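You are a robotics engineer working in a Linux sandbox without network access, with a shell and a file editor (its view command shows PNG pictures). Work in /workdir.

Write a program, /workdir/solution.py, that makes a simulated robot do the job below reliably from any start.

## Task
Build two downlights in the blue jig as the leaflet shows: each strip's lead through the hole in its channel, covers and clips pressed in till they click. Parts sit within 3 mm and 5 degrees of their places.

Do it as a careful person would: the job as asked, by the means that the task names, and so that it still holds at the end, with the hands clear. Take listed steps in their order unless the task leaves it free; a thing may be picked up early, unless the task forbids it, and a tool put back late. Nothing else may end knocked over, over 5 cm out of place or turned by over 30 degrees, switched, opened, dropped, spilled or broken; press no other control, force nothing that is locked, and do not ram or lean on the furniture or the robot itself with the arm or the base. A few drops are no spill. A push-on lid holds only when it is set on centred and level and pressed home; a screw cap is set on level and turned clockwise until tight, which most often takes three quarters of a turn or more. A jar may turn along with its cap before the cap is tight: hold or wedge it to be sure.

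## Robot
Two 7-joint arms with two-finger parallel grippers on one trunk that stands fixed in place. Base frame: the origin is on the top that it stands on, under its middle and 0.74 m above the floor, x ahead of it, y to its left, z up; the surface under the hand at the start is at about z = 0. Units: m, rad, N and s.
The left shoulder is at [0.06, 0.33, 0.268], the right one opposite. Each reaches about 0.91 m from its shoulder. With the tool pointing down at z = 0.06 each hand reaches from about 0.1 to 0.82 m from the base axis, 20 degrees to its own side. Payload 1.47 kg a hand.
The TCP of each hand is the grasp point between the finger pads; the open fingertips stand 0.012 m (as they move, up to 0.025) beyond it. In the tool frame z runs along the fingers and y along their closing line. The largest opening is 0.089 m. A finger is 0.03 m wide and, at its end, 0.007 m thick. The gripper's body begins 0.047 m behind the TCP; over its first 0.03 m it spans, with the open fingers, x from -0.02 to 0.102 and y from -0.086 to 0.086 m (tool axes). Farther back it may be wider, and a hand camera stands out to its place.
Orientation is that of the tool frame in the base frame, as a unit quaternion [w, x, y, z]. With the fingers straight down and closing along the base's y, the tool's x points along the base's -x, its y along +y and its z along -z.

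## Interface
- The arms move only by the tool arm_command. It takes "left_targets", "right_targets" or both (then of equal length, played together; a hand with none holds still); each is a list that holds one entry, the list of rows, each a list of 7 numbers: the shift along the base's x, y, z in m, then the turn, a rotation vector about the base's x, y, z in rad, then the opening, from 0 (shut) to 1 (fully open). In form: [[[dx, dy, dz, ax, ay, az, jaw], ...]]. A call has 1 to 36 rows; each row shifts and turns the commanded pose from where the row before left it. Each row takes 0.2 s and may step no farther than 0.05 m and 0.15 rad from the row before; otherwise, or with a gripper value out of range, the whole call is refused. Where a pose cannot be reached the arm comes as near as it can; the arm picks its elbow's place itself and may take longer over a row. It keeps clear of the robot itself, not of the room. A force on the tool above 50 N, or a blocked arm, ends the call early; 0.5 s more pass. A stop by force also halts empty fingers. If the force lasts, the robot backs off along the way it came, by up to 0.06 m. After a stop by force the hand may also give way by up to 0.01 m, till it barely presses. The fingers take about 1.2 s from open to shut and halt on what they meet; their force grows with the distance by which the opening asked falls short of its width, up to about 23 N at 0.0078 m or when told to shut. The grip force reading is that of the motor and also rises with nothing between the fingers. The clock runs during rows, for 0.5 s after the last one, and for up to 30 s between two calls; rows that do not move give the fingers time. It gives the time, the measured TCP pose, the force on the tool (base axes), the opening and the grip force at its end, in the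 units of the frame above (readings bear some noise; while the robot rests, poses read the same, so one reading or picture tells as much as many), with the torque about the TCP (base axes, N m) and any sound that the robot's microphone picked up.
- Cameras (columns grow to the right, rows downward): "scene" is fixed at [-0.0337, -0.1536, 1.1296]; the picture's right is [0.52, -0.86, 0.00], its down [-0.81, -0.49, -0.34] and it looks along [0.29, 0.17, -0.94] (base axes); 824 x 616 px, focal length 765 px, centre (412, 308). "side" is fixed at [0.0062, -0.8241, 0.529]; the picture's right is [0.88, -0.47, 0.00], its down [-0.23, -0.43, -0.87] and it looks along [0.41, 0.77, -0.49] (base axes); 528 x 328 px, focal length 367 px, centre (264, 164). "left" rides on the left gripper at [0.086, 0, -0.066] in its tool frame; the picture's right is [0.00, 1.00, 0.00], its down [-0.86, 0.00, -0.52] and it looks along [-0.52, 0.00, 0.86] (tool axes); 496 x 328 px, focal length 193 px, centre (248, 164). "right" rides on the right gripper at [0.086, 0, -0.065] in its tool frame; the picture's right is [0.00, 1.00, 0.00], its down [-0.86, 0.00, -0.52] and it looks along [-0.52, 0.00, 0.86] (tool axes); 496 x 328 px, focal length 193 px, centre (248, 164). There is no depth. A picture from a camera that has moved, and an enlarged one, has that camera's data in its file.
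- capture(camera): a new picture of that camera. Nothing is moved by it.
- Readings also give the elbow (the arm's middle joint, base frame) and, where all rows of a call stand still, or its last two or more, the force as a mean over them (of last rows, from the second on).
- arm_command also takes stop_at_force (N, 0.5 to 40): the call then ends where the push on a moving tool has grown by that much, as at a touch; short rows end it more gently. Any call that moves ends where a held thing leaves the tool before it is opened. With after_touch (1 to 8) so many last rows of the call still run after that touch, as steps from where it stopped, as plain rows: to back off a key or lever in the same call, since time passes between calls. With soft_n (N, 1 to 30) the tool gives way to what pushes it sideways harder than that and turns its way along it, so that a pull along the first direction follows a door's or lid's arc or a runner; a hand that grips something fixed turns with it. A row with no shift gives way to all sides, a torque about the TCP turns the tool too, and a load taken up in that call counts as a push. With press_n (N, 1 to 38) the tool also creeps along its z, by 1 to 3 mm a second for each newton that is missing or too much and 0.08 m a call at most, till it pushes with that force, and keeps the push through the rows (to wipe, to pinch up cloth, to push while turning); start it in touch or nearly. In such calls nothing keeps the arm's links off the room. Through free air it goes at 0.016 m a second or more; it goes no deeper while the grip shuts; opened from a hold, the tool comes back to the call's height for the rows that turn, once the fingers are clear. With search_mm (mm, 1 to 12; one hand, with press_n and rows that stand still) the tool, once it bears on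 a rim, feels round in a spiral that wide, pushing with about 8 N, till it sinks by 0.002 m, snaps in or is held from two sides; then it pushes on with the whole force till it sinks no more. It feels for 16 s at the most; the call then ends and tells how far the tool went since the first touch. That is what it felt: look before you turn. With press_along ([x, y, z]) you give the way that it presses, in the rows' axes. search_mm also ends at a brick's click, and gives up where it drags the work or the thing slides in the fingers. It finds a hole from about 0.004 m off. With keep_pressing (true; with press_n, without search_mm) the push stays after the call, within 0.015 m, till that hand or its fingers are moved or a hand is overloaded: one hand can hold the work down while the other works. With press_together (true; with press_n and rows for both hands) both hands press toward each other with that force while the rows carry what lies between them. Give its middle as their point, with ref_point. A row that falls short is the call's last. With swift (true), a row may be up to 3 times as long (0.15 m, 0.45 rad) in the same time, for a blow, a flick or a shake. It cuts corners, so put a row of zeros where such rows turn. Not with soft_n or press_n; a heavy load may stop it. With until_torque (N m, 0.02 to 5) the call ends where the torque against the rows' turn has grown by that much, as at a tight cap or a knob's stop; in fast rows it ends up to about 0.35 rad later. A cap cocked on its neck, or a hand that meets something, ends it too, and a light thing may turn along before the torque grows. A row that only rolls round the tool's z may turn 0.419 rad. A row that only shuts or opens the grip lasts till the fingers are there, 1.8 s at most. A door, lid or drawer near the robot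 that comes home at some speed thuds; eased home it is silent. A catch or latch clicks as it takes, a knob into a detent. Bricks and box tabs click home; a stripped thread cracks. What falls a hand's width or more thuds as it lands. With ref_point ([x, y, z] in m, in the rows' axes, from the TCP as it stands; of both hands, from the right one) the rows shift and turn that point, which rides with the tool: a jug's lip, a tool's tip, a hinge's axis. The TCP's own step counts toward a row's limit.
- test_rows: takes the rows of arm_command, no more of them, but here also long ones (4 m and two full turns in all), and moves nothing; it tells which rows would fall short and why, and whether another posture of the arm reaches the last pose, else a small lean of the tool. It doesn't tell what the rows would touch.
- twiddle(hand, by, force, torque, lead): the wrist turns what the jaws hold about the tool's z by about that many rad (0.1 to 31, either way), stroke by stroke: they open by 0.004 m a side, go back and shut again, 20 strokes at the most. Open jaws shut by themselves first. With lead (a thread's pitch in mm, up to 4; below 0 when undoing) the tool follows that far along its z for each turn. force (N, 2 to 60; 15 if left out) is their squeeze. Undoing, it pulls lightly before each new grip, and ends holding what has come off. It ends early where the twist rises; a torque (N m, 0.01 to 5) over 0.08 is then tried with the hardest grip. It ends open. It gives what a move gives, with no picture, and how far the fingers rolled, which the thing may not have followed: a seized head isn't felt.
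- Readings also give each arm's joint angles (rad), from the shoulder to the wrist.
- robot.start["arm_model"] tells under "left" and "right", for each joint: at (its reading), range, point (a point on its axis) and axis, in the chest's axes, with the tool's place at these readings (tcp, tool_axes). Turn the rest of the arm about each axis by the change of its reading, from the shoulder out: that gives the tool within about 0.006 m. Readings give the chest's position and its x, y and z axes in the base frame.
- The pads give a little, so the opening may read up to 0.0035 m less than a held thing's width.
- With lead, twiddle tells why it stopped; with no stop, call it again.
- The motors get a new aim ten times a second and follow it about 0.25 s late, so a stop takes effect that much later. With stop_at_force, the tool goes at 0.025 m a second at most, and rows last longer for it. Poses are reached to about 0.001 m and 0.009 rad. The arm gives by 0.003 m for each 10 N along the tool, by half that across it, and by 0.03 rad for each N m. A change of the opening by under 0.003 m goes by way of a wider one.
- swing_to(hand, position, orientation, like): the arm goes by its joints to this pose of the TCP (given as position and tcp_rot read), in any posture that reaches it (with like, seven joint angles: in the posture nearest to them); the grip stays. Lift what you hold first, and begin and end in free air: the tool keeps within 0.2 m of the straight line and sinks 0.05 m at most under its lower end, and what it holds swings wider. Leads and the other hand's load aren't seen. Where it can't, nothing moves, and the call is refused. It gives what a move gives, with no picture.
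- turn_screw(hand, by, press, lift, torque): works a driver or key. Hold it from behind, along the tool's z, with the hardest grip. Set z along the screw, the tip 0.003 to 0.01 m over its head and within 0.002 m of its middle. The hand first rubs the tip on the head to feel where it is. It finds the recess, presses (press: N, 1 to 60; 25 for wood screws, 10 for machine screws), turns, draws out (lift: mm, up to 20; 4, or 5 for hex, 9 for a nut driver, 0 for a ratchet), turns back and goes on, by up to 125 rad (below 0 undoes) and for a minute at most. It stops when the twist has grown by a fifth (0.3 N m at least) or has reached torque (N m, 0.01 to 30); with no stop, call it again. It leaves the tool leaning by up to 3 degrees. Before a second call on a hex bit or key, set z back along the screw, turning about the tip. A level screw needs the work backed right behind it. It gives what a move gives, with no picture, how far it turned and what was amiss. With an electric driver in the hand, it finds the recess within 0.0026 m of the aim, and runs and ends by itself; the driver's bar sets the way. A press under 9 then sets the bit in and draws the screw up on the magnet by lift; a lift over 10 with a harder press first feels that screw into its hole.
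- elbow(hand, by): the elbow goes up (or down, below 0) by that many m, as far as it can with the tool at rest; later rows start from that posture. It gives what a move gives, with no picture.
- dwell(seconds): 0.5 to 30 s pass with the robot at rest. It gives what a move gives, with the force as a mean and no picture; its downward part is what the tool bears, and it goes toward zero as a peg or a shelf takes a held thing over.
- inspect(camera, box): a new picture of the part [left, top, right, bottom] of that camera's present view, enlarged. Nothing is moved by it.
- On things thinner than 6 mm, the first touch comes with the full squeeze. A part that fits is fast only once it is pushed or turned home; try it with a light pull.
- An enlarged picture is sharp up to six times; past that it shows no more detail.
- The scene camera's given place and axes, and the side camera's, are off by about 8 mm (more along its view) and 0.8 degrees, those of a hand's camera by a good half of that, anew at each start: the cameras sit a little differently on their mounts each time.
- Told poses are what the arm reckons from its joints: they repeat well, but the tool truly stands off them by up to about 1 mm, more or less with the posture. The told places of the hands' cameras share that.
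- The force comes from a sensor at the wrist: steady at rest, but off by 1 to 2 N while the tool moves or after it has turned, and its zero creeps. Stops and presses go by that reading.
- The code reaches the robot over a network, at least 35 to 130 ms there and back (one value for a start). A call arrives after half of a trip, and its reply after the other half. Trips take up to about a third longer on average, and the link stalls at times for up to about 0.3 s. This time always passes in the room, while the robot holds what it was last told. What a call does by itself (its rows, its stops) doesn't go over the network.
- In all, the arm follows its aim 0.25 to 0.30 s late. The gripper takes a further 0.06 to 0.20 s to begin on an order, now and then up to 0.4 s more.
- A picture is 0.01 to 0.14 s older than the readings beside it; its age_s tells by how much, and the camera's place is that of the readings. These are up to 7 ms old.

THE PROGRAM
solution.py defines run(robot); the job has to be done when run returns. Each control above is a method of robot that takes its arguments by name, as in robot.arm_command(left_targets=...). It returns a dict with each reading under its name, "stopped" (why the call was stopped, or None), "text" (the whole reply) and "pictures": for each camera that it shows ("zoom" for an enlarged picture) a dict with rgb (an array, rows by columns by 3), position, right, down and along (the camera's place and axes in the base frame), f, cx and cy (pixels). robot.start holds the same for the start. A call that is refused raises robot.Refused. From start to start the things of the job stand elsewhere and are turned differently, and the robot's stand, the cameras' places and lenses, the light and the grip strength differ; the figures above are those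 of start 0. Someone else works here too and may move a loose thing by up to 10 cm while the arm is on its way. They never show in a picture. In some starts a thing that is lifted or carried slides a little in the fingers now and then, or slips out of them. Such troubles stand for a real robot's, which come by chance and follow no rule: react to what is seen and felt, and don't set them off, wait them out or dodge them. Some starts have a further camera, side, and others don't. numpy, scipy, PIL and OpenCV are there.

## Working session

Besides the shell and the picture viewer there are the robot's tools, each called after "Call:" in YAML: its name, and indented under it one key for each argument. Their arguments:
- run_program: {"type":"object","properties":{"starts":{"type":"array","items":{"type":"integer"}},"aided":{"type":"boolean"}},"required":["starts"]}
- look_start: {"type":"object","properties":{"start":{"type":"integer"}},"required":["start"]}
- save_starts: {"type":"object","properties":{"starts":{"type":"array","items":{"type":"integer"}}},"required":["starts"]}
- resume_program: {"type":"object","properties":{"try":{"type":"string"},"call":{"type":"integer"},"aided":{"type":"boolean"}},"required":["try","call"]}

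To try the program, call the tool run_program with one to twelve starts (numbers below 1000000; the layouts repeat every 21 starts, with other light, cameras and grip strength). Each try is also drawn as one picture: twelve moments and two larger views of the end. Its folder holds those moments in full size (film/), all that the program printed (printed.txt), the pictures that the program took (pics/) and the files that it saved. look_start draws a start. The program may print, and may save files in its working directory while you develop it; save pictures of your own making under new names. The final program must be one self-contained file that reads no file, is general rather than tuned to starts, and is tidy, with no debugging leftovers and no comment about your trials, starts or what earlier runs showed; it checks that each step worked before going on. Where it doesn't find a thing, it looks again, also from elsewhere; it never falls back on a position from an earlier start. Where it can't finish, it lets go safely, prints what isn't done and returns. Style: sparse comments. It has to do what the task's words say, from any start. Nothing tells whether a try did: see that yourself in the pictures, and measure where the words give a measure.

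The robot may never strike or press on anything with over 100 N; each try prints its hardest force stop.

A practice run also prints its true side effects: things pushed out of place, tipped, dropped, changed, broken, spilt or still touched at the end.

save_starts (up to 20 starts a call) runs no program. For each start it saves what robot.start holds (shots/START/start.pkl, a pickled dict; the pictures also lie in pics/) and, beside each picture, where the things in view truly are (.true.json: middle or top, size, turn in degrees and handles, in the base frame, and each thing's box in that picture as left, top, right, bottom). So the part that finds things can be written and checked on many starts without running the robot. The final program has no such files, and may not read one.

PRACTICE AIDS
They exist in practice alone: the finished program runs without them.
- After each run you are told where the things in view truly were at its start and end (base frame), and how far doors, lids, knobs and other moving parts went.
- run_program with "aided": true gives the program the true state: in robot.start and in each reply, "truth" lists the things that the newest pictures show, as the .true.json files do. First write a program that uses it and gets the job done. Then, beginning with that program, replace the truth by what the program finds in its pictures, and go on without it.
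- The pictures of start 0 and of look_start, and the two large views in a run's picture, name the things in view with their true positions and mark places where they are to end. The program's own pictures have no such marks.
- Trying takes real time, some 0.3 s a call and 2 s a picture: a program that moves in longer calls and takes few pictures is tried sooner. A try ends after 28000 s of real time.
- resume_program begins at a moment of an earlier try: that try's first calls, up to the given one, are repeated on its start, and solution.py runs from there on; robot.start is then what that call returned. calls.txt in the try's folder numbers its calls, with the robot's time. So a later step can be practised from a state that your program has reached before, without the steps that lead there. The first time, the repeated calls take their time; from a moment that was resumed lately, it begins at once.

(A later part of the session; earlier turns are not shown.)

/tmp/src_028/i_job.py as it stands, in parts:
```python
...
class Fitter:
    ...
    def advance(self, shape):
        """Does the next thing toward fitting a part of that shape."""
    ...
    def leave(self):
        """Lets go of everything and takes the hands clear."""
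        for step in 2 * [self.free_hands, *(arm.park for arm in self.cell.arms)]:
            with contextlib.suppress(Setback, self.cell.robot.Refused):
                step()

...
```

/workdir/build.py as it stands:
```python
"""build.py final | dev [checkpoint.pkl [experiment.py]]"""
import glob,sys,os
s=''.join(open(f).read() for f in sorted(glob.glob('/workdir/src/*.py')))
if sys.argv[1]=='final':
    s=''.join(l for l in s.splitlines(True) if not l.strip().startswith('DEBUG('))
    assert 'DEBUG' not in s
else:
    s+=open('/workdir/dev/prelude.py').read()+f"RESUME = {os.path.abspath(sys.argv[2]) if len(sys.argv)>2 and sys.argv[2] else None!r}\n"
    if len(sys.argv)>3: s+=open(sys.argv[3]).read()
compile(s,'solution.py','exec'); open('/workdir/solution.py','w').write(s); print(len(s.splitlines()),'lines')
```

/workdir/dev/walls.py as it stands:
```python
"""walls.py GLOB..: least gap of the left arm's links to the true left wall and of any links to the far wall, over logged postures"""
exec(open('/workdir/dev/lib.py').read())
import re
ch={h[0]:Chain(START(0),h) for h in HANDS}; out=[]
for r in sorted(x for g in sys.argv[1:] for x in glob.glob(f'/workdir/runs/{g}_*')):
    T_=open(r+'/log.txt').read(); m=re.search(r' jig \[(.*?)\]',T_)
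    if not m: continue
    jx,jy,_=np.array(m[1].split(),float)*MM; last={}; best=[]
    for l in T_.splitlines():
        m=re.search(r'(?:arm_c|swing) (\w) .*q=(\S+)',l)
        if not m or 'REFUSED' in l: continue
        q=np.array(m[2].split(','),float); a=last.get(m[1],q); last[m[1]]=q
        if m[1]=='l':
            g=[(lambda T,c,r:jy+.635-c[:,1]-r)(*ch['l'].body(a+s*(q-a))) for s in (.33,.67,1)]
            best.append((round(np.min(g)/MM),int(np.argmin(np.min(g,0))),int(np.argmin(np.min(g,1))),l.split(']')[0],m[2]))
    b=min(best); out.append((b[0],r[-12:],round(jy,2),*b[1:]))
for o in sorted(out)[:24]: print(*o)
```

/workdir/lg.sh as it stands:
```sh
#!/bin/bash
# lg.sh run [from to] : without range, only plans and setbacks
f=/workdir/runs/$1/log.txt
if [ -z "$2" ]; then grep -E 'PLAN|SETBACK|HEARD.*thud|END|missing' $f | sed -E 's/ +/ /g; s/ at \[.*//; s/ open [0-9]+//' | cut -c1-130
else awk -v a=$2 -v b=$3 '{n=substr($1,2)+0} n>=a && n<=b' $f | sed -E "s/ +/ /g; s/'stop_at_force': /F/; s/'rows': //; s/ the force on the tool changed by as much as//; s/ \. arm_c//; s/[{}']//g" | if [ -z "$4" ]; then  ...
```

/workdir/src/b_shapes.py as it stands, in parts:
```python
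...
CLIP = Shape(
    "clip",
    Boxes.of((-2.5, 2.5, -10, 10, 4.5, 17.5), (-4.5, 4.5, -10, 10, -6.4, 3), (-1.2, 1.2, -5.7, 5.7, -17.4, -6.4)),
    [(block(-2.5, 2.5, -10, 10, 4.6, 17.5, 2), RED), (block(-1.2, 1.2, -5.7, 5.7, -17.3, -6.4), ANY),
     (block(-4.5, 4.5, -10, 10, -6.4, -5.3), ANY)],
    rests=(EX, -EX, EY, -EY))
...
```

```bash
cd /workdir && cat src/h_hands.py src/i_job.py
```

```text
# ---------------------------------------------------------------- taking, passing, setting down and pressing

# In mm: how far above its seat a part is still clear, and how far short of it it may stop.
CLEAR_ABOVE = {"housing": 18, "strip": 46, "reflector": 28, "cover": 12, "clip": 16}
STOP_SHORT = {"housing": 3, "strip": 3.5, "reflector": 9, "cover": 3, "clip": 4}
NUDGES = ((0, 0), (-1.5, 0), (1.5, 0), (0, 1.5), (0, -1.5), (-3, 0), (3, 0), (-4.5, 0), (4.5, 0))
SNAPPING = (COVER, CLIP)
UNMOVED = spread(0.1, 0.1)
SHIFTED = spread((10, 0.1, 10), 0.1)
SLID = spread((10, 0.1, 10), (0.1, 15, 0.1))
COCKED = spread((1, 0.5, 1), (10, 3, 10))
SLIDES = [pose(), pose(EZ * 0.004), *(pose(EX * s * 0.007) for s in SIDES),
          *(turn(EY, s * angle * DEG) for s in SIDES for angle in (12, 25))]
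COCKINGS = [turn(EX, roll * DEG) @ turn(EZ, yaw * DEG) for roll in (0, 14, -14) for yaw in (0, 6, -6)]
LEVEL = spread((20, 20, 0.05), (0.05, 0.05, 20))
UPRIGHT = spread(20, (0.05, 0.05, 20))
TOUCH, BUMP = 3.5, 8


def locate_load(holder, picture, slack):
    """Fits a held part, which is taken to lie as it was gripped unless a slid or cocked pose fits clearly better."""
    def fit(change, doubt, reach):
        pads = pose(EZ * (fingertip(holder.width) - 0.005))
        guess = holder.pose @ pads @ change @ inv(pads) @ holder.load.T
        return fit_pose(holder.load.shape, guess, [picture], doubt, reach, slack=slack, axes=holder.pose[:3, :3])

    def merit(fit):
        shift, angle = apart(fit.T, holder.pose @ holder.load.T)
        return fit.belief - 0.01 * shift / MM - 0.004 * angle / DEG

    best, sunk = fit(pose(), UNMOVED, 0.001), pose(holder.pose[2, :3] * [-0.004, 0, -0.004])
    slides = [(pose(), SHIFTED), (sunk, SHIFTED), *((change, SLID) for change in (sunk, *SLIDES))]
    for guesses, enough in ((slides, 0.9), ([(change, COCKED) for change in COCKINGS], 0.6)):
        if best.belief < enough:
            moved = max((fit(change, doubt, 0.006) for change, doubt in guesses), key=merit)
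            if moved.belief > max(best.belief + 0.12, min(best.belief + 0.35, 0.75)):
                best = moved
    return best


def check_load(arm):
    load = arm.load
    picture = arm.close_up(load.boxes.at(arm.pose).corners())
    fit = locate_load(arm, picture, 0.3 * MM)
    DEBUG("load", Thing(load.shape, arm.pose @ load.T), fit, picture, arm.pose)
    load.T = inv(arm.pose) @ fit.T


def sight(thing, arm, pictures):
    """Measures a thing that an arm is about to grip."""
    if arm.other.load:
        fit = locate_load(arm.other, pictures[-1], 0.7 * MM)
    else:
        others = arm.cell.others(thing).grown(-MM)
        fit = max((fit_pose(look, thing.T, pictures, STANDING, reach / len(pictures), others, 0.25 * MM)
                   for look in {thing.shape, thing.look} for reach in (0.003, 0.007)), key=lambda fit: fit.belief)
        if thing.shape is CLIP:
            anew = settle(CLIP, fit.T, pictures, others, 0.003, 0.25 * MM)
            if anew.support > fit.support + 0.1 and abs(anew.T - fit.T)[2, 3] > MM:
                fit = anew
    DEBUG("take", thing, fit, pictures[-1])
    plain = thing.look is thing.shape is not CLIP and tilt_of(thing.T) < 10 * DEG
    if fit.belief > (0.72 if plain else 0.52) * thing.belief:
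        thing.T = fit.T
    elif (plain or len(pictures) == 1) and not arm.other.load:
        raise Setback(f"the {thing.shape.name} is not where it was seen")


def take(thing, visit):
    """Grips a thing, after looking at it from the hover and again from close above."""
    arm, grasp, cell = visit.arm, visit.grasp, visit.arm.cell
    tool = inv(thing.T) @ visit.goal
    tips = finger_boxes(grasp.width).at(visit.goal).corners()
    depth = (thing.boxes.corners() @ visit.back).max() - (tips @ visit.back).min()

    def fail(why):
        arm.grip(visit.opening)
        raise Setback(f"the fingers {why} the {thing.shape.name}")

    cell.tried.append((arm, thing.T @ grasp.tool))
    arm.grip(min(arm.jaw, visit.opening))
    arm.swing(visit.q, visit.hover)
    arm.grip(visit.opening)
    pictures = []
    for distance, step, still, force in ((min(depth + 0.012, 0.04), 0.005, 2, BUMP), (0, 0.003, 0, TOUCH)):
        pictures.append(arm.close_up(thing.boxes.corners()))
        sight(thing, arm, pictures)
        visit.goal = thing.T @ tool
        visit.goal = raised(visit.goal, max(MM - finger_boxes(grasp.width).at(visit.goal).lowest(), 0))
        if (hand_boxes(visit.opening, grasp.width).at(visit.goal).gap(cell.solid(thing)) < -MM
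                or apart(visit.goal, visit.hover)[1] > 15 * DEG):
            cell.to_check = []
            fail("have no room at")
        arm.glide(visit.before(distance), step, still, stop_at_force=force)
        if apart(arm.pose, visit.before(distance))[0] > step:
            fail("did not get to")
    arm.grip(0)
    askew = abs(arm.opening - grasp.width) > 0.0035
    on_another = finger_boxes(max(arm.opening - 0.008, 0)).at(arm.pose).gap(cell.others(thing)) < -MM
    if arm.opening < 0.0007 or (askew and (grasp.firm or on_another or arm.opening > visit.opening - 0.002)):
        fail("did not shut on")
    arm.load, arm.grasp = Thing(thing.shape, visit.held.copy()), grasp
    arm.width = round(arm.opening, 3) if askew else grasp.width
    arm.load.T[[0, 2], 3] += (inv(arm.pose) @ thing.T - inv(tool))[[0, 2], 3]


def let_go(arm, opening):
    arm.load = None
    arm.grip(opening)


def pick_up(thing, visit):
    arm, cell = visit.arm, visit.arm.cell
    DEBUG("plan", thing, visit)
    cell.to_check, cell.clicked = [thing.position], False
    arm.other.park()
    take(thing, visit)
    if arm.glide(visit.before(0.02), 0.005, 0, stop_at_force=BUMP + 2):
        arm.glide(visit.goal, 0.003, 0, stop_at_force=TOUCH)
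        let_go(arm, visit.opening)
        raise Setback(f"the {thing.shape.name} is caught")
    cell.things.remove(thing)
    cell.to_check = []
    arm.glide(visit.hover)
    check_load(arm)


def hand_over(giver, thing, targets):
    """Passes the held thing to the other arm, for setting it on one of the targets."""
    visits = Planner(giver.cell, thing).meeting(giver, giver.load.T, giver.width, targets, 0.002)
    if not visits:
        raise Setback(f"no way to pass the {thing.shape.name} to the other hand")
    give, receive = visits
    giver.swing(give.q, give.hover)
    giver.glide(give.goal)
    thing.T = giver.pose @ giver.load.T
    receive.goal = thing.T @ receive.grasp.tool
    take(thing, receive)
    let_go(giver, give.opening)
    giver.glide(give.hover, 0.01, 0)
    giver.park()
    check_load(receive.arm)


def aim_at(visit, shape):
    """Measures the load and what is to take it, and returns how far above the goal the load is still clear."""
    arm, target, base = visit.arm, visit.target, visit.target.base
    check_load(arm)
    if base:
        picture = arm.close_up(base.boxes.corners())
        others = Boxes.join([arm.cell.others(base), arm.load.boxes.at(arm.pose)]).grown(1.5 * MM)
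        fit = fit_pose(base.shape, base.T, [picture], UPRIGHT if shape is CLIP else LEVEL, 0.004, others, 0.15 * MM)
        DEBUG("base", base, fit, picture)
        if fit.support > 0.6:
            base.T = fit.T
    visit.goal = target.release(arm.load, arm.width)
    if apart(visit.goal, visit.hover)[1] > 20 * DEG:
        raise Setback(f"the {shape.name} has turned in the fingers")
    return max(CLEAR_ABOVE[shape.name] * MM - (visit.goal @ arm.load.T - target.T)[2, 3], 0.005)


def lower(visit, shape):
    """Lowers the load till it is home, and tells whether it is. A clip is home only once it has clicked."""
    arm, cell = visit.arm, visit.arm.cell
    snaps = visit.target.base and shape in SNAPPING
    dropping = (visit.goal @ arm.load.T - visit.target.T)[2, 3] > 0.004
    beyond = 0.005 if snaps else 0 if dropping else 0.001
    arm.glide(visit.before(-beyond), 0.001 if snaps else 0.002, 0, stop_at_force=TOUCH)
    short = (arm.pose - visit.goal)[2, 3] / MM
    DEBUG("touch", (arm.pose - visit.goal)[:3, 3] / MM, cell.clicked)
    if snaps and not cell.clicked and abs(short) < STOP_SHORT[shape.name]:
        arm.glide(raised(arm.pose, -0.008), 0.001, 0, stop_at_force=BUMP)
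    return cell.clicked or not visit.target.base or (short < STOP_SHORT[shape.name] and not (snaps and shape is CLIP))


def set_down(arm, thing, targets):
    """Sets the held thing on one of the targets, feeling round for it if need be, and sees where it has come."""
    cell, shape = arm.cell, thing.shape
    planner = Planner(cell, thing)
    visit = planner.put(arm, arm.load.T, arm.width, targets) or planner.suits(arm, arm.grasp, *targets)
    if not visit:
        raise Setback(f"no way to set the {shape.name} down")
    target = visit.target
    cell.tried.append((None, target.T))
    arm.swing(visit.q, visit.hover)
    cell.to_check.append(target.T[:3, 3])
    clear = aim_at(visit, shape)
    for x, y in NUDGES:
        if arm.glide(visit.before(clear), 0.005, stop_at_force=BUMP):
            break
        clear = aim_at(visit, shape)
        visit.goal = pose(cell.jig.T[:3, :3] @ [x, y, 0] * MM) @ visit.goal
        arm.glide(visit.before(clear), 0.005, 0, stop_at_force=BUMP)
        if lower(visit, shape):
            let_go(arm, visit.opening)
            break
    if arm.load:
        raise Setback(f"the {shape.name} did not go home")
    thing.T, thing.look = target.T, shape
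    cell.things.append(thing)
    arm.glide(visit.before(0.02), 0.005, 0, stop_at_force=BUMP)
    arm.glide(visit.hover)
    picture, others = arm.close_up(thing.boxes.corners()), cell.others(thing).grown(-0.5 * MM)
    if target.base:
        look = SUNK_REFLECTOR if shape is REFLECTOR else shape
        fit = fit_pose(look, thing.T, [picture], LEVEL, 0.003, others, 0.4 * MM)
    else:
        fit = settle(shape, thing.T, [picture], others, 0.006, 0.3 * MM)
    DEBUG("placed", thing, fit, picture, target.T)
    if not cell.clicked:
        enough = 0.72 if not target.base else 0.86 if shape is REFLECTOR else 0.6
        if fit.belief < enough or shape.boxes.at(fit.T).lowest() < -0.004:
            raise Setback(f"the {shape.name} is not seen where it was set down")
        thing.T, thing.belief = fit.T, fit.belief
    cell.to_check.pop()


def lay_down(arm):
    """Empties a hand over the clear bench; it may have caught its load again in an unknown way."""
    known = arm.load is not None
    if not known:
        arm.load, arm.width = Thing(Shape("part", Boxes.of((-60, 60, -25, 25, 10, 65))), pose()), arm.opening
    thing = Thing(arm.load.shape, arm.pose @ arm.load.T)
    planner = Planner(arm.cell, thing)
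    visit = ((known and planner.put(arm, arm.load.T, arm.width, planner.parking(rack=False)))
             or planner.put(arm, arm.load.T, arm.width, planner.anywhere(arm.load.T, arm.width)))
    try:
        if visit:
            arm.other.park()
            arm.swing(visit.q, visit.hover)
    finally:
        above = arm.pose
        arm.load = None
        fall = hand_boxes(arm.opening).at(above).lowest() - 0.003
        arm.glide(visit.goal if visit and known and arm.hover is not None else raised(above, -fall), 0.004, 0,
                  stop_at_force=TOUCH)
        arm.cell.to_check.append(arm.pose[:3, 3])
        arm.grip(arm.opening + 0.014)
        arm.glide(above)


def drag(cell, thing):
    """Strokes a clip that lies flat in a tight place a little way out of it; tells whether there was a way."""
    visit = thing.shape is CLIP and thing.boxes.corners()[:, 2].max() < 0.011 and Planner(cell, thing).drag()
    if visit:
        arm = visit.arm
        DEBUG("drag", thing.position / MM, arm.name, visit.cost, visit.way / MM, visit.goal[:3, 2])
        cell.tried.append((arm, visit.goal))
        cell.to_check = [thing.position]
        arm.other.park()
        arm.grip(0)
        arm.swing(visit.q, visit.hover)
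        sight(thing, arm, [arm.close_up(thing.boxes.corners())])
        if (not arm.glide(raised(visit.goal, 0.006), 0.005, 0, stop_at_force=BUMP)
                and arm.glide(raised(visit.goal, -0.008), 0.001, 0, stop_at_force=TOUCH)):
            arm.glide(pose(visit.way) @ arm.pose, 0.004, 0, press_n=TOUCH, press_along=[0, 0, -1], stop_at_force=12)
        arm.glide(pose(visit.back * 0.02) @ arm.pose, 0.005, 0, stop_at_force=2 * BUMP)
    return bool(visit)


def press(cell, thing):
    """Presses a seated cover or clip with the shut fingertips till it clicks."""
    visit = Planner(cell, thing).press()
    if not visit:
        raise Setback(f"no way to press the {thing.shape.name}")
    arm = visit.arm
    arm.other.park()
    arm.swing(visit.q, visit.hover)
    arm.grip(0)
    for along, force in ((0, 8), (30, 12), (-30, 12), (0, 25)) if thing.shape is COVER else ((0, 6), (0, 12)):
        goal = pose(thing.T[:3, 0] * along * MM) @ visit.goal
        if cell.clicked or arm.glide(raised(goal, 0.008), 0.005, 0, stop_at_force=BUMP):
            break
        arm.glide(raised(goal, -0.025), 0.001, 0, stop_at_force=force)
        DEBUG("pressed", (arm.pose - goal)[:3, 3] / MM, cell.clicked)
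        arm.glide(raised(goal, 0.008), still=0)
    arm.glide(visit.hover)


# ---------------------------------------------------------------- the job

DETOUR, AWKWARD = 2.5, 6.5


def sits_on(thing, seat):
    offset = (inv(seat.T) @ thing.T)[:3, 3]
    angle = min(apart(thing.T @ twin, seat.T)[1] for twin in TWINS)
    return norm(offset[:2]) < 0.0032 and -0.005 < offset[2] < 0.003 and angle < (15 if thing.shape is CLIP else 6) * DEG


class Fitter:
    """Does the steps of the leaflet in their order."""

    def __init__(self, cell):
        self.cell = cell
        self.open_seats, self.pressed, self.to_lift = {}, [], []

    def seats(self, shape):
        bases = [self.cell.jig] if shape is HOUSING else self.cell.housings()
        return [Target(base, twin @ seat_of(shape)) for base in bases for twin in TWINS]

    def carry(self, thing, targets, firm=False, limit=math.inf):
        """Brings a thing to one of the targets with one hand; tells whether there was a way."""
        visit = Planner(self.cell, thing).move(targets, firm, limit)
        if visit:
            pick_up(thing, visit)
            set_down(visit.arm, thing, targets)
        return bool(visit)

    def pass_on(self, thing, targets):
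        """Brings a thing to one of the targets from hand to hand; tells whether there was a way."""
        visit = Planner(self.cell, thing).relay(targets)
        if visit:
            pick_up(thing, visit)
            hand_over(visit.arm, thing, targets)
            set_down(visit.arm.other, thing, targets)
        return bool(visit)

    def set_aside(self, thing, spots=()):
        """Moves a thing to where it rests the right way up with room round it, or else just into the clear."""
        planner = Planner(self.cell, thing)
        visit = planner.pick()
        if visit:
            spots = spots or planner.parking()
            if not (self.carry(thing, spots, limit=visit.cost + DETOUR) or self.pass_on(thing, spots)):
                pick_up(thing, visit)
                lay_down(visit.arm)
        return bool(visit)

    def forward(self, thing, ease):
        """Brings a thing to an open seat, or to where it can be gripped for that; ease is its cheapest pick's cost."""
        seats = self.open_seats[thing.shape]
        if self.carry(thing, seats, True, ease + DETOUR):
            return True
        planner = Planner(self.cell, thing)
        on_its_side = thing.shape is STRIP and tilt_of(thing.T) > 40 * DEG
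        spots = [] if on_its_side else planner.parking(seats)
        if not spots and self.pass_on(thing, seats):
            return True
        if not spots and not on_its_side:
            spots = planner.parking(seats, relayed=True)
        return self.set_aside(thing, spots)

    def in_the_way(self, shape, seats):
        """Loose things that lie over the seats, or that the housings would shut in; the highest first."""
        room = Boxes.join(shape.boxes.at(seat.T) for seat in seats)
        for thing in sorted(self.cell.loose(), key=lambda thing: -thing.position[2]):
            gap = thing.boxes.gap(room.swept(EZ * 0.05), 0.07)
            if gap < 0.006 or (shape is HOUSING and thing.shape is not HOUSING and gap < 0.06
                               and not Planner(self.cell, thing, room.swept(EZ * 0.02)).pick(limit=3)):
                yield thing

    def secure(self, thing, seat):
        """Counts a thing on its seat as fitted, after pressing it if it has yet to click."""
        cell = self.cell
        if thing.shape in SNAPPING and not cell.clicked:
            cell.to_check = [thing.position]
            self.pressed.append(seat)
            press(cell, thing)
            if not cell.clicked:
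                raise Setback(f"the {thing.shape.name} did not click")
            cell.to_check = []
        cell.clicked, thing.seat = False, seat
        cell.fitted.append(thing)
        self.open_seats[thing.shape].remove(seat)

    def advance(self, shape):
        """Does the next thing toward fitting a part of that shape."""
        cell, seats = self.cell, self.open_seats[shape]
        for thing, seat in itertools.product(cell.loose(shape), seats):
            if sits_on(thing, seat) and (cell.clicked or self.pressed.count(seat) < 2):
                return self.secure(thing, seat)
        candidates = cell.loose(shape)
        for thing in self.in_the_way(shape, seats):
            if thing.shape is shape and Planner(cell, thing).pick():
                candidates = [thing]
                break
            if self.set_aside(thing):
                return None
        ease = {thing: visit.cost for thing in candidates for visit in [Planner(cell, thing).pick()] if visit}
        for thing in sorted(candidates, key=lambda thing: ease.get(thing, math.inf)):
            if ease.get(thing, math.inf) > AWKWARD and drag(cell, thing):
                return None
            if thing in ease and self.forward(thing, ease[thing]):
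                return None
        near = solids(candidates)
        for thing in sorted(cell.loose(), key=lambda thing: thing.boxes.gap(near, 0.04)):
            if thing not in candidates and thing.boxes.gap(near, 0.04) < 0.03 and self.set_aside(thing):
                return None
        cell.to_check = [thing.position for thing in candidates]
        raise Setback(f"no {shape.name} can be taken")

    def shift(self, housing, targets):
        """Carries a housing together with what is fitted in it. One that does not arrive is given up."""
        cell = self.cell
        parts = {housing: pose()} | {thing: thing.seat.seat for thing in cell.fitted if thing.seat.base is housing}
        whole = Thing(Shape("housing", solids(parts).at(inv(housing.T)), [(FLANGE, BRIGHT, EZ)]), housing.T, 0.8)
        cell.things = [thing for thing in cell.things if thing not in parts] + [whole]
        try:
            if not self.carry(whole, targets, True):
                raise Setback("no way to shift a housing")
        finally:
            cell.to_check.append(cell.jig.position)
            if whole in cell.things:
                cell.things = [thing for thing in cell.things if thing is not whole] + list(parts)
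                for thing, T in parts.items():
                    thing.T = whole.T @ T
            else:
                cell.fitted = [thing for thing in cell.fitted if thing not in parts]
                for seats in self.open_seats.values():
                    seats[:] = [seat for seat in seats if seat.base is not housing]

    def over_jig(self, thing):
        return (np.abs(apply(inv(self.cell.jig.T), thing.position)[:2]) < (0.11, 0.15)).all()

    def lifted(self):
        return [housing for housing in self.cell.housings() if not self.over_jig(housing)]

    def shut_in(self, shape):
        """Whether no part of that shape is to be had, unless from between or under the housings."""
        def in_channel(thing):
            x, y, z = thing.position
            return z > 0.05 and any(housing.holds([x, y, 0.05], MM) for housing in self.cell.housings())

        return all(self.over_jig(thing) and not in_channel(thing) for thing in self.cell.loose(shape))

    def rescue(self, shape):
        """Does the next thing toward freeing a part that is shut in; the housings wait on the rack meanwhile."""
        cell = self.cell
        nests = [nest for nest in self.seats(HOUSING) if all(apart(nest.T, h.T)[0] > 0.03 for h in cell.housings())]
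        for thing in self.in_the_way(HOUSING, nests):
            if (not self.to_lift or Planner(cell, thing).pick(limit=7)) and self.set_aside(thing):
                return
        if self.to_lift and self.shut_in(shape):
            housing = self.to_lift.pop()
            spots = [Target(rack, flat(0, y * 0.06, 0.0557, side * 20 * DEG))
                     for rack in cell.things if rack.shape is RACK for y in SIDES for side in SIDES]
            self.shift(housing, [spot for spot in spots if HOUSING.boxes.at(raised(spot.T, -0.016)).swept(EZ * 0.1)
                                 .gap(cell.others(spot.base)) > 0.005])
        else:
            self.to_lift = []
            for housing in self.lifted()[:1]:
                self.shift(housing, nests)

    def free_hands(self):
        """Draws both hands back and lays down what they hold."""
        arms = sorted(self.cell.arms, key=lambda arm: arm.load is not None)
        for arm in arms:
            if arm.hover is not None and apart(arm.pose, arm.hover)[0] > 0.005:
                arm.glide(arm.hover, 0.005, stop_at_force=2 * BUMP)
        for arm in arms:
            if arm.jaw == 0:
                arm.call(self.cell.robot.dwell, seconds=1)
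                if arm.opening > 0.0007:
                    lay_down(arm)

    def take_stock(self, shape):
        """Looks at the places where something may have changed, and everywhere if a part is missing then."""
        cell, seen = self.cell, []
        while cell.to_check:
            point = cell.to_check.pop()
            if all(norm((point - other)[:2]) > 0.08 for other in seen):
                seen.append(point)
                cell.look_round(point)
        if (cell.missing() or cell.unsure()) and (seen or not cell.loose(shape)):
            cell.look_everywhere()

    def fit_all(self, shape):
        cell, seats, setbacks = self.cell, self.open_seats.setdefault(shape, self.seats(shape)), []
        for _ in range(36):
            if not seats:
                break
            DEBUG("checkpoint", self)
            try:
                self.free_hands()
                self.take_stock(shape)
                (self.rescue if self.to_lift or self.lifted() else self.advance)(shape)
            except (Setback, cell.robot.Refused) as setback:
                print(f"Trying again: {setback}.")
                DEBUG("SETBACK", setback)
                setbacks.append(len(seats))
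                if shape is not HOUSING and setbacks.count(len(seats)) in (3, 7, 12):
                    self.to_lift = sorted(filter(self.over_jig, cell.housings()), key=lambda housing: -sum(
                        norm(thing.position - housing.position) for thing in cell.loose(shape)))
        return not seats

    def build(self):
        self.cell.explore()
        DEBUG("explored", self.cell)
        for shape in PARTS:
            if not self.fit_all(shape):
                raise Setback(f"a {shape.name} could not be fitted")

    def leave(self):
        """Lets go of everything and takes the hands clear."""
        for step in 2 * [self.free_hands, *(arm.park for arm in self.cell.arms)]:
            with contextlib.suppress(Setback, self.cell.robot.Refused):
                step()

    def undone(self):
        counts = {shape: count - sum(t.shape is shape for t in self.cell.fitted) for shape, count in PARTS.items()}
        return [f"{count} x {shape.name}" for shape, count in counts.items() if count]


def run(robot):
    fitter = Fitter(Cell(robot))
    try:
        fitter.build()
    except (Setback, robot.Refused) as trouble:
        print(f"Stopped: {trouble}.")
    finally:
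        fitter.leave()
        print(f"Not fitted: {', '.join(fitter.undone())}." if fitter.undone() else "Both downlights are built.")
```

```bash
cd /workdir && cat > dev/x_one.py <<'E'
def EXPERIMENT(fitter):
    fitter.advance(CLIP)
    fitter.leave()
E
python3 build.py dev runs/028_start166/d/ck753.pkl dev/x_one.py; awk 'length>120' src/*.py | head; df -h /workdir | tail -1
```

```text
2577 lines
/dev/vda        252G   31G   51G  38% /
```

Call:
resume_program:
  try: "028_start166"
  call: 753
  aided: true

```text
start 166: the program ran to its end; ended at 1109 s after 42 calls; force stops 0; side effects: none; picture: runs/029_start166/film.png
truly, at the start (base frame, m): downlight housing middle [0.293, 0.077, 0.024], turned 3.0 degrees; wired led strip middle [0.502, 0.24, 0.034], turned -2.0 degrees; channel reflector middle [0.254, -0.319, 0.011], turned -7.0 degrees; wired led strip middle [0.509, 0.277, 0.02], turned 3.0 degrees; channel reflector middle [0.226, -0.387, 0.011], turned 168.0 degrees; downlight housing middle [0.234, 0.28, 0.024], turned -119.0 degrees; wired led strip middle [0.306, -0.055, 0.03], turned -162.0 degrees; channel reflector middle [0.311, -0.508, 0.011], turned -89.0 degrees; wired led strip middle [0.498, 0.096, 0.034], turned -2.0 degrees; channel reflector middle [0.129, -0.561, 0.011], turned 123.0 degrees; channel cover middle [0.44, -0.315, 0.007], turned -1.0 degrees; spring clip middle [0.336, -0.26, 0.015], turned 48.0 degrees; channel cover middle [0.451, -0.416, 0.007], turned 55.0 degrees; spring clip middle [0.192, -0.079, 0.005], turned 16.0 degrees; channel cover middle [0.492, -0.624, 0.007], turned -18.0 degrees; spring clip middle [0.469, 0.012, 0.005], turned 121.0 degrees
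truly, at the end (base frame, m): downlight housing middle [0.331, -0.064, 0.054], turned 0.0 degrees; wired led strip middle [0.331, -0.09, 0.036], turned 0.0 degrees; channel reflector middle [0.33, -0.038, 0.067], turned 0.0 degrees; wired led strip middle [0.331, -0.221, 0.036], turned 0.0 degrees; channel reflector middle [0.33, -0.09, 0.067], turned 180.0 degrees; downlight housing middle [0.33, -0.196, 0.054], turned -180.0 degrees; wired led strip middle [0.331, -0.17, 0.036], turned 180.0 degrees; channel reflector middle [0.331, -0.221, 0.067], turned 0.0 degrees; wired led strip middle [0.331, -0.038, 0.036], turned 0.0 degrees; channel reflector middle [0.33, -0.17, 0.067], turned 180.0 degrees; channel cover middle [0.33, -0.222, 0.079], turned 0.0 degrees; spring clip middle [0.249, -0.064, 0.057], turned 0.0 degrees; channel cover middle [0.331, -0.09, 0.079], turned 0.0 degrees; spring clip middle [0.259, 0.085, 0.005], turned -135.0 degrees; channel cover middle [0.331, -0.038, 0.079], turned 0.0 degrees; spring clip middle [0.469, 0.012, 0.005], turned 121.0 degrees
```

```bash
cd /workdir; ./lg.sh 029_start166 768 800 q; grep -c "leant" runs/029_start166/log.txt; python3 dev/walls.py 029 2>&1 | tail -2
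```

```text
[768 1068s] l 1 [0. 0. 0.] jaw 0.0 [181.7 -82.4 29.9] w 20.0 
[769 1069s] l F10, 5 [-0.8 0.5 20.1] jaw 0.0 [180.5 -80.7 50.1] w 20.0 
[770 1071s] l 7 [ 0.1 -2.1 94.9] jaw 0.0 [180.3 -83.2 144.9] w 20.0 q=1.54,0.21,0.12,2.16,-0.83,1.29,2.41
[771 1071s] load #3 clip bel 1.00 sup 1.00 tool d=[ 0.1 -0.1 0.2] r=[-0. 0. 0.] 
[772 1073s] . swing l [180.4 -13.6 275.4] w 20.0 q=1.53,-0.21,0.16,2.27,-0.72,1.50,2.18
[773 1074s] . swing l [250.8 -83.6 274.3] w 20.0 q=1.42,0.01,0.10,2.05,-0.82,1.41,2.08
[774 1076s] . swing l [267.2 -29.4 231.5] w 20.0 q=1.34,-0.00,0.04,2.11,-0.62,1.39,1.52
[775 1077s] . swing l [268.5 18.6 196.9] w 20.0 q=1.26,-0.03,-0.03,2.18,-0.42,1.37,0.95
[776 1078s] . swing l [261. 54.8 171.9] w 20.0 q=1.18,-0.04,-0.10,2.24,-0.23,1.35,0.38
[777 1080s] . swing l [249.4 79.1 153.2] w 20.0 q=1.11,-0.06,-0.18,2.31,-0.02,1.33,-0.19
[778 1082s] . swing l [239.9 90. 143.5] w 20.0 q=0.82,-0.08,-0.03,2.37,0.18,1.31,-0.76
[779 1083s] . swing l [238.5 93.6 139.8] w 20.0 q=0.77,-0.10,-0.12,2.44,0.38,1.29,-1.32
[780 1084s] . swing l [247.7 92.2 140.1] w 20.0 q=0.54,-0.12,-0.04,2.51,0.59,1.27,-1.90
[781 1086s] . swing l [267.9 91.9 144.9] w 20.0 q=0.38,-0.13,-0.02,2.57,0.79,1.25,-2.47
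[783 1087s] load #4 clip bel 0.99 sup 0.96 tool d=[-0.2 -0.1 -0.1] r=[ 0. 0. -0.] 
[784 1092s] l F8, 22 [ -0.2 0.4 -98.9] jaw 0.0 [267.7 92.5 46.6] w 20.0 q=0.39,0.17,0.01,2.57,0.92,1.04,-2.71
[785 1092s] load #5 clip bel 0.98 sup 0.93 tool d=[ 0.1 -0.1 0.2] r=[-0. 0. 0.] 
[786 1093s] l F8, 1 [ 0.2 -0.2 -0.5] jaw 0.0 [268.9 91.4 46.6] w 20.0 
[787 1096s] l F3.5, 9 [ -1. 0.9 -17.5] jaw 0.0 [267.8 92.6 30.1] F [-0.1 -0.6 1.3] w 20.0 
[787 1096s] touch [-0.1 0.3 0. ] False
[788 1097s] l 1 [0. 0. 0.] jaw 34.0 [267.4 93.1 29.7] w 34.4 
[789 1099s] l F8, 5 [ 0.5 -0.8 20.4] jaw 34.0 [267.5 91.9 50.1] w 34.4 
[790 1101s] l 7 [ 0.6 0.3 94.8] jaw 34.0 [268.5 92.8 144.8] w 34.4 q=0.36,-0.13,-0.01,2.57,0.79,1.25,-2.47
[791 1101s] placed #6 clip bel 1.00 sup 0.99 d=[-0.4 0.4 -0. ] r=[-0. 0. -0.1] [259.6 84.4 4.5] yaw 58.6 tilt 90.0
[792 1103s] . swing l [402.4 61. 443.4] w 34.4 q=0.30,-0.37,0.23,1.89,0.24,1.31,-2.32
[793 1106s] . swing l [427.6 356.2 410.3] w 34.4 q=-0.10,-0.33,0.02,1.85,0.01,1.62,0.01
[794 1107s] . swing l [357.3 356.5 360.4] w 34.4 q=-0.10,-0.60,0.01,2.20,0.01,1.54,-0.01
[795 1108s] END real 83 cpu 14
0
```

```bash
cd /workdir && python3 build.py dev "" && rm -rf /tmp/src_030 && cp -r src /tmp/src_030; tail -3 solution.py
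```

```text
2574 lines
        log("END real", round(time.time() - t0), "cpu", round(time.process_time()))
EXPERIMENT = None
RESUME = None
```

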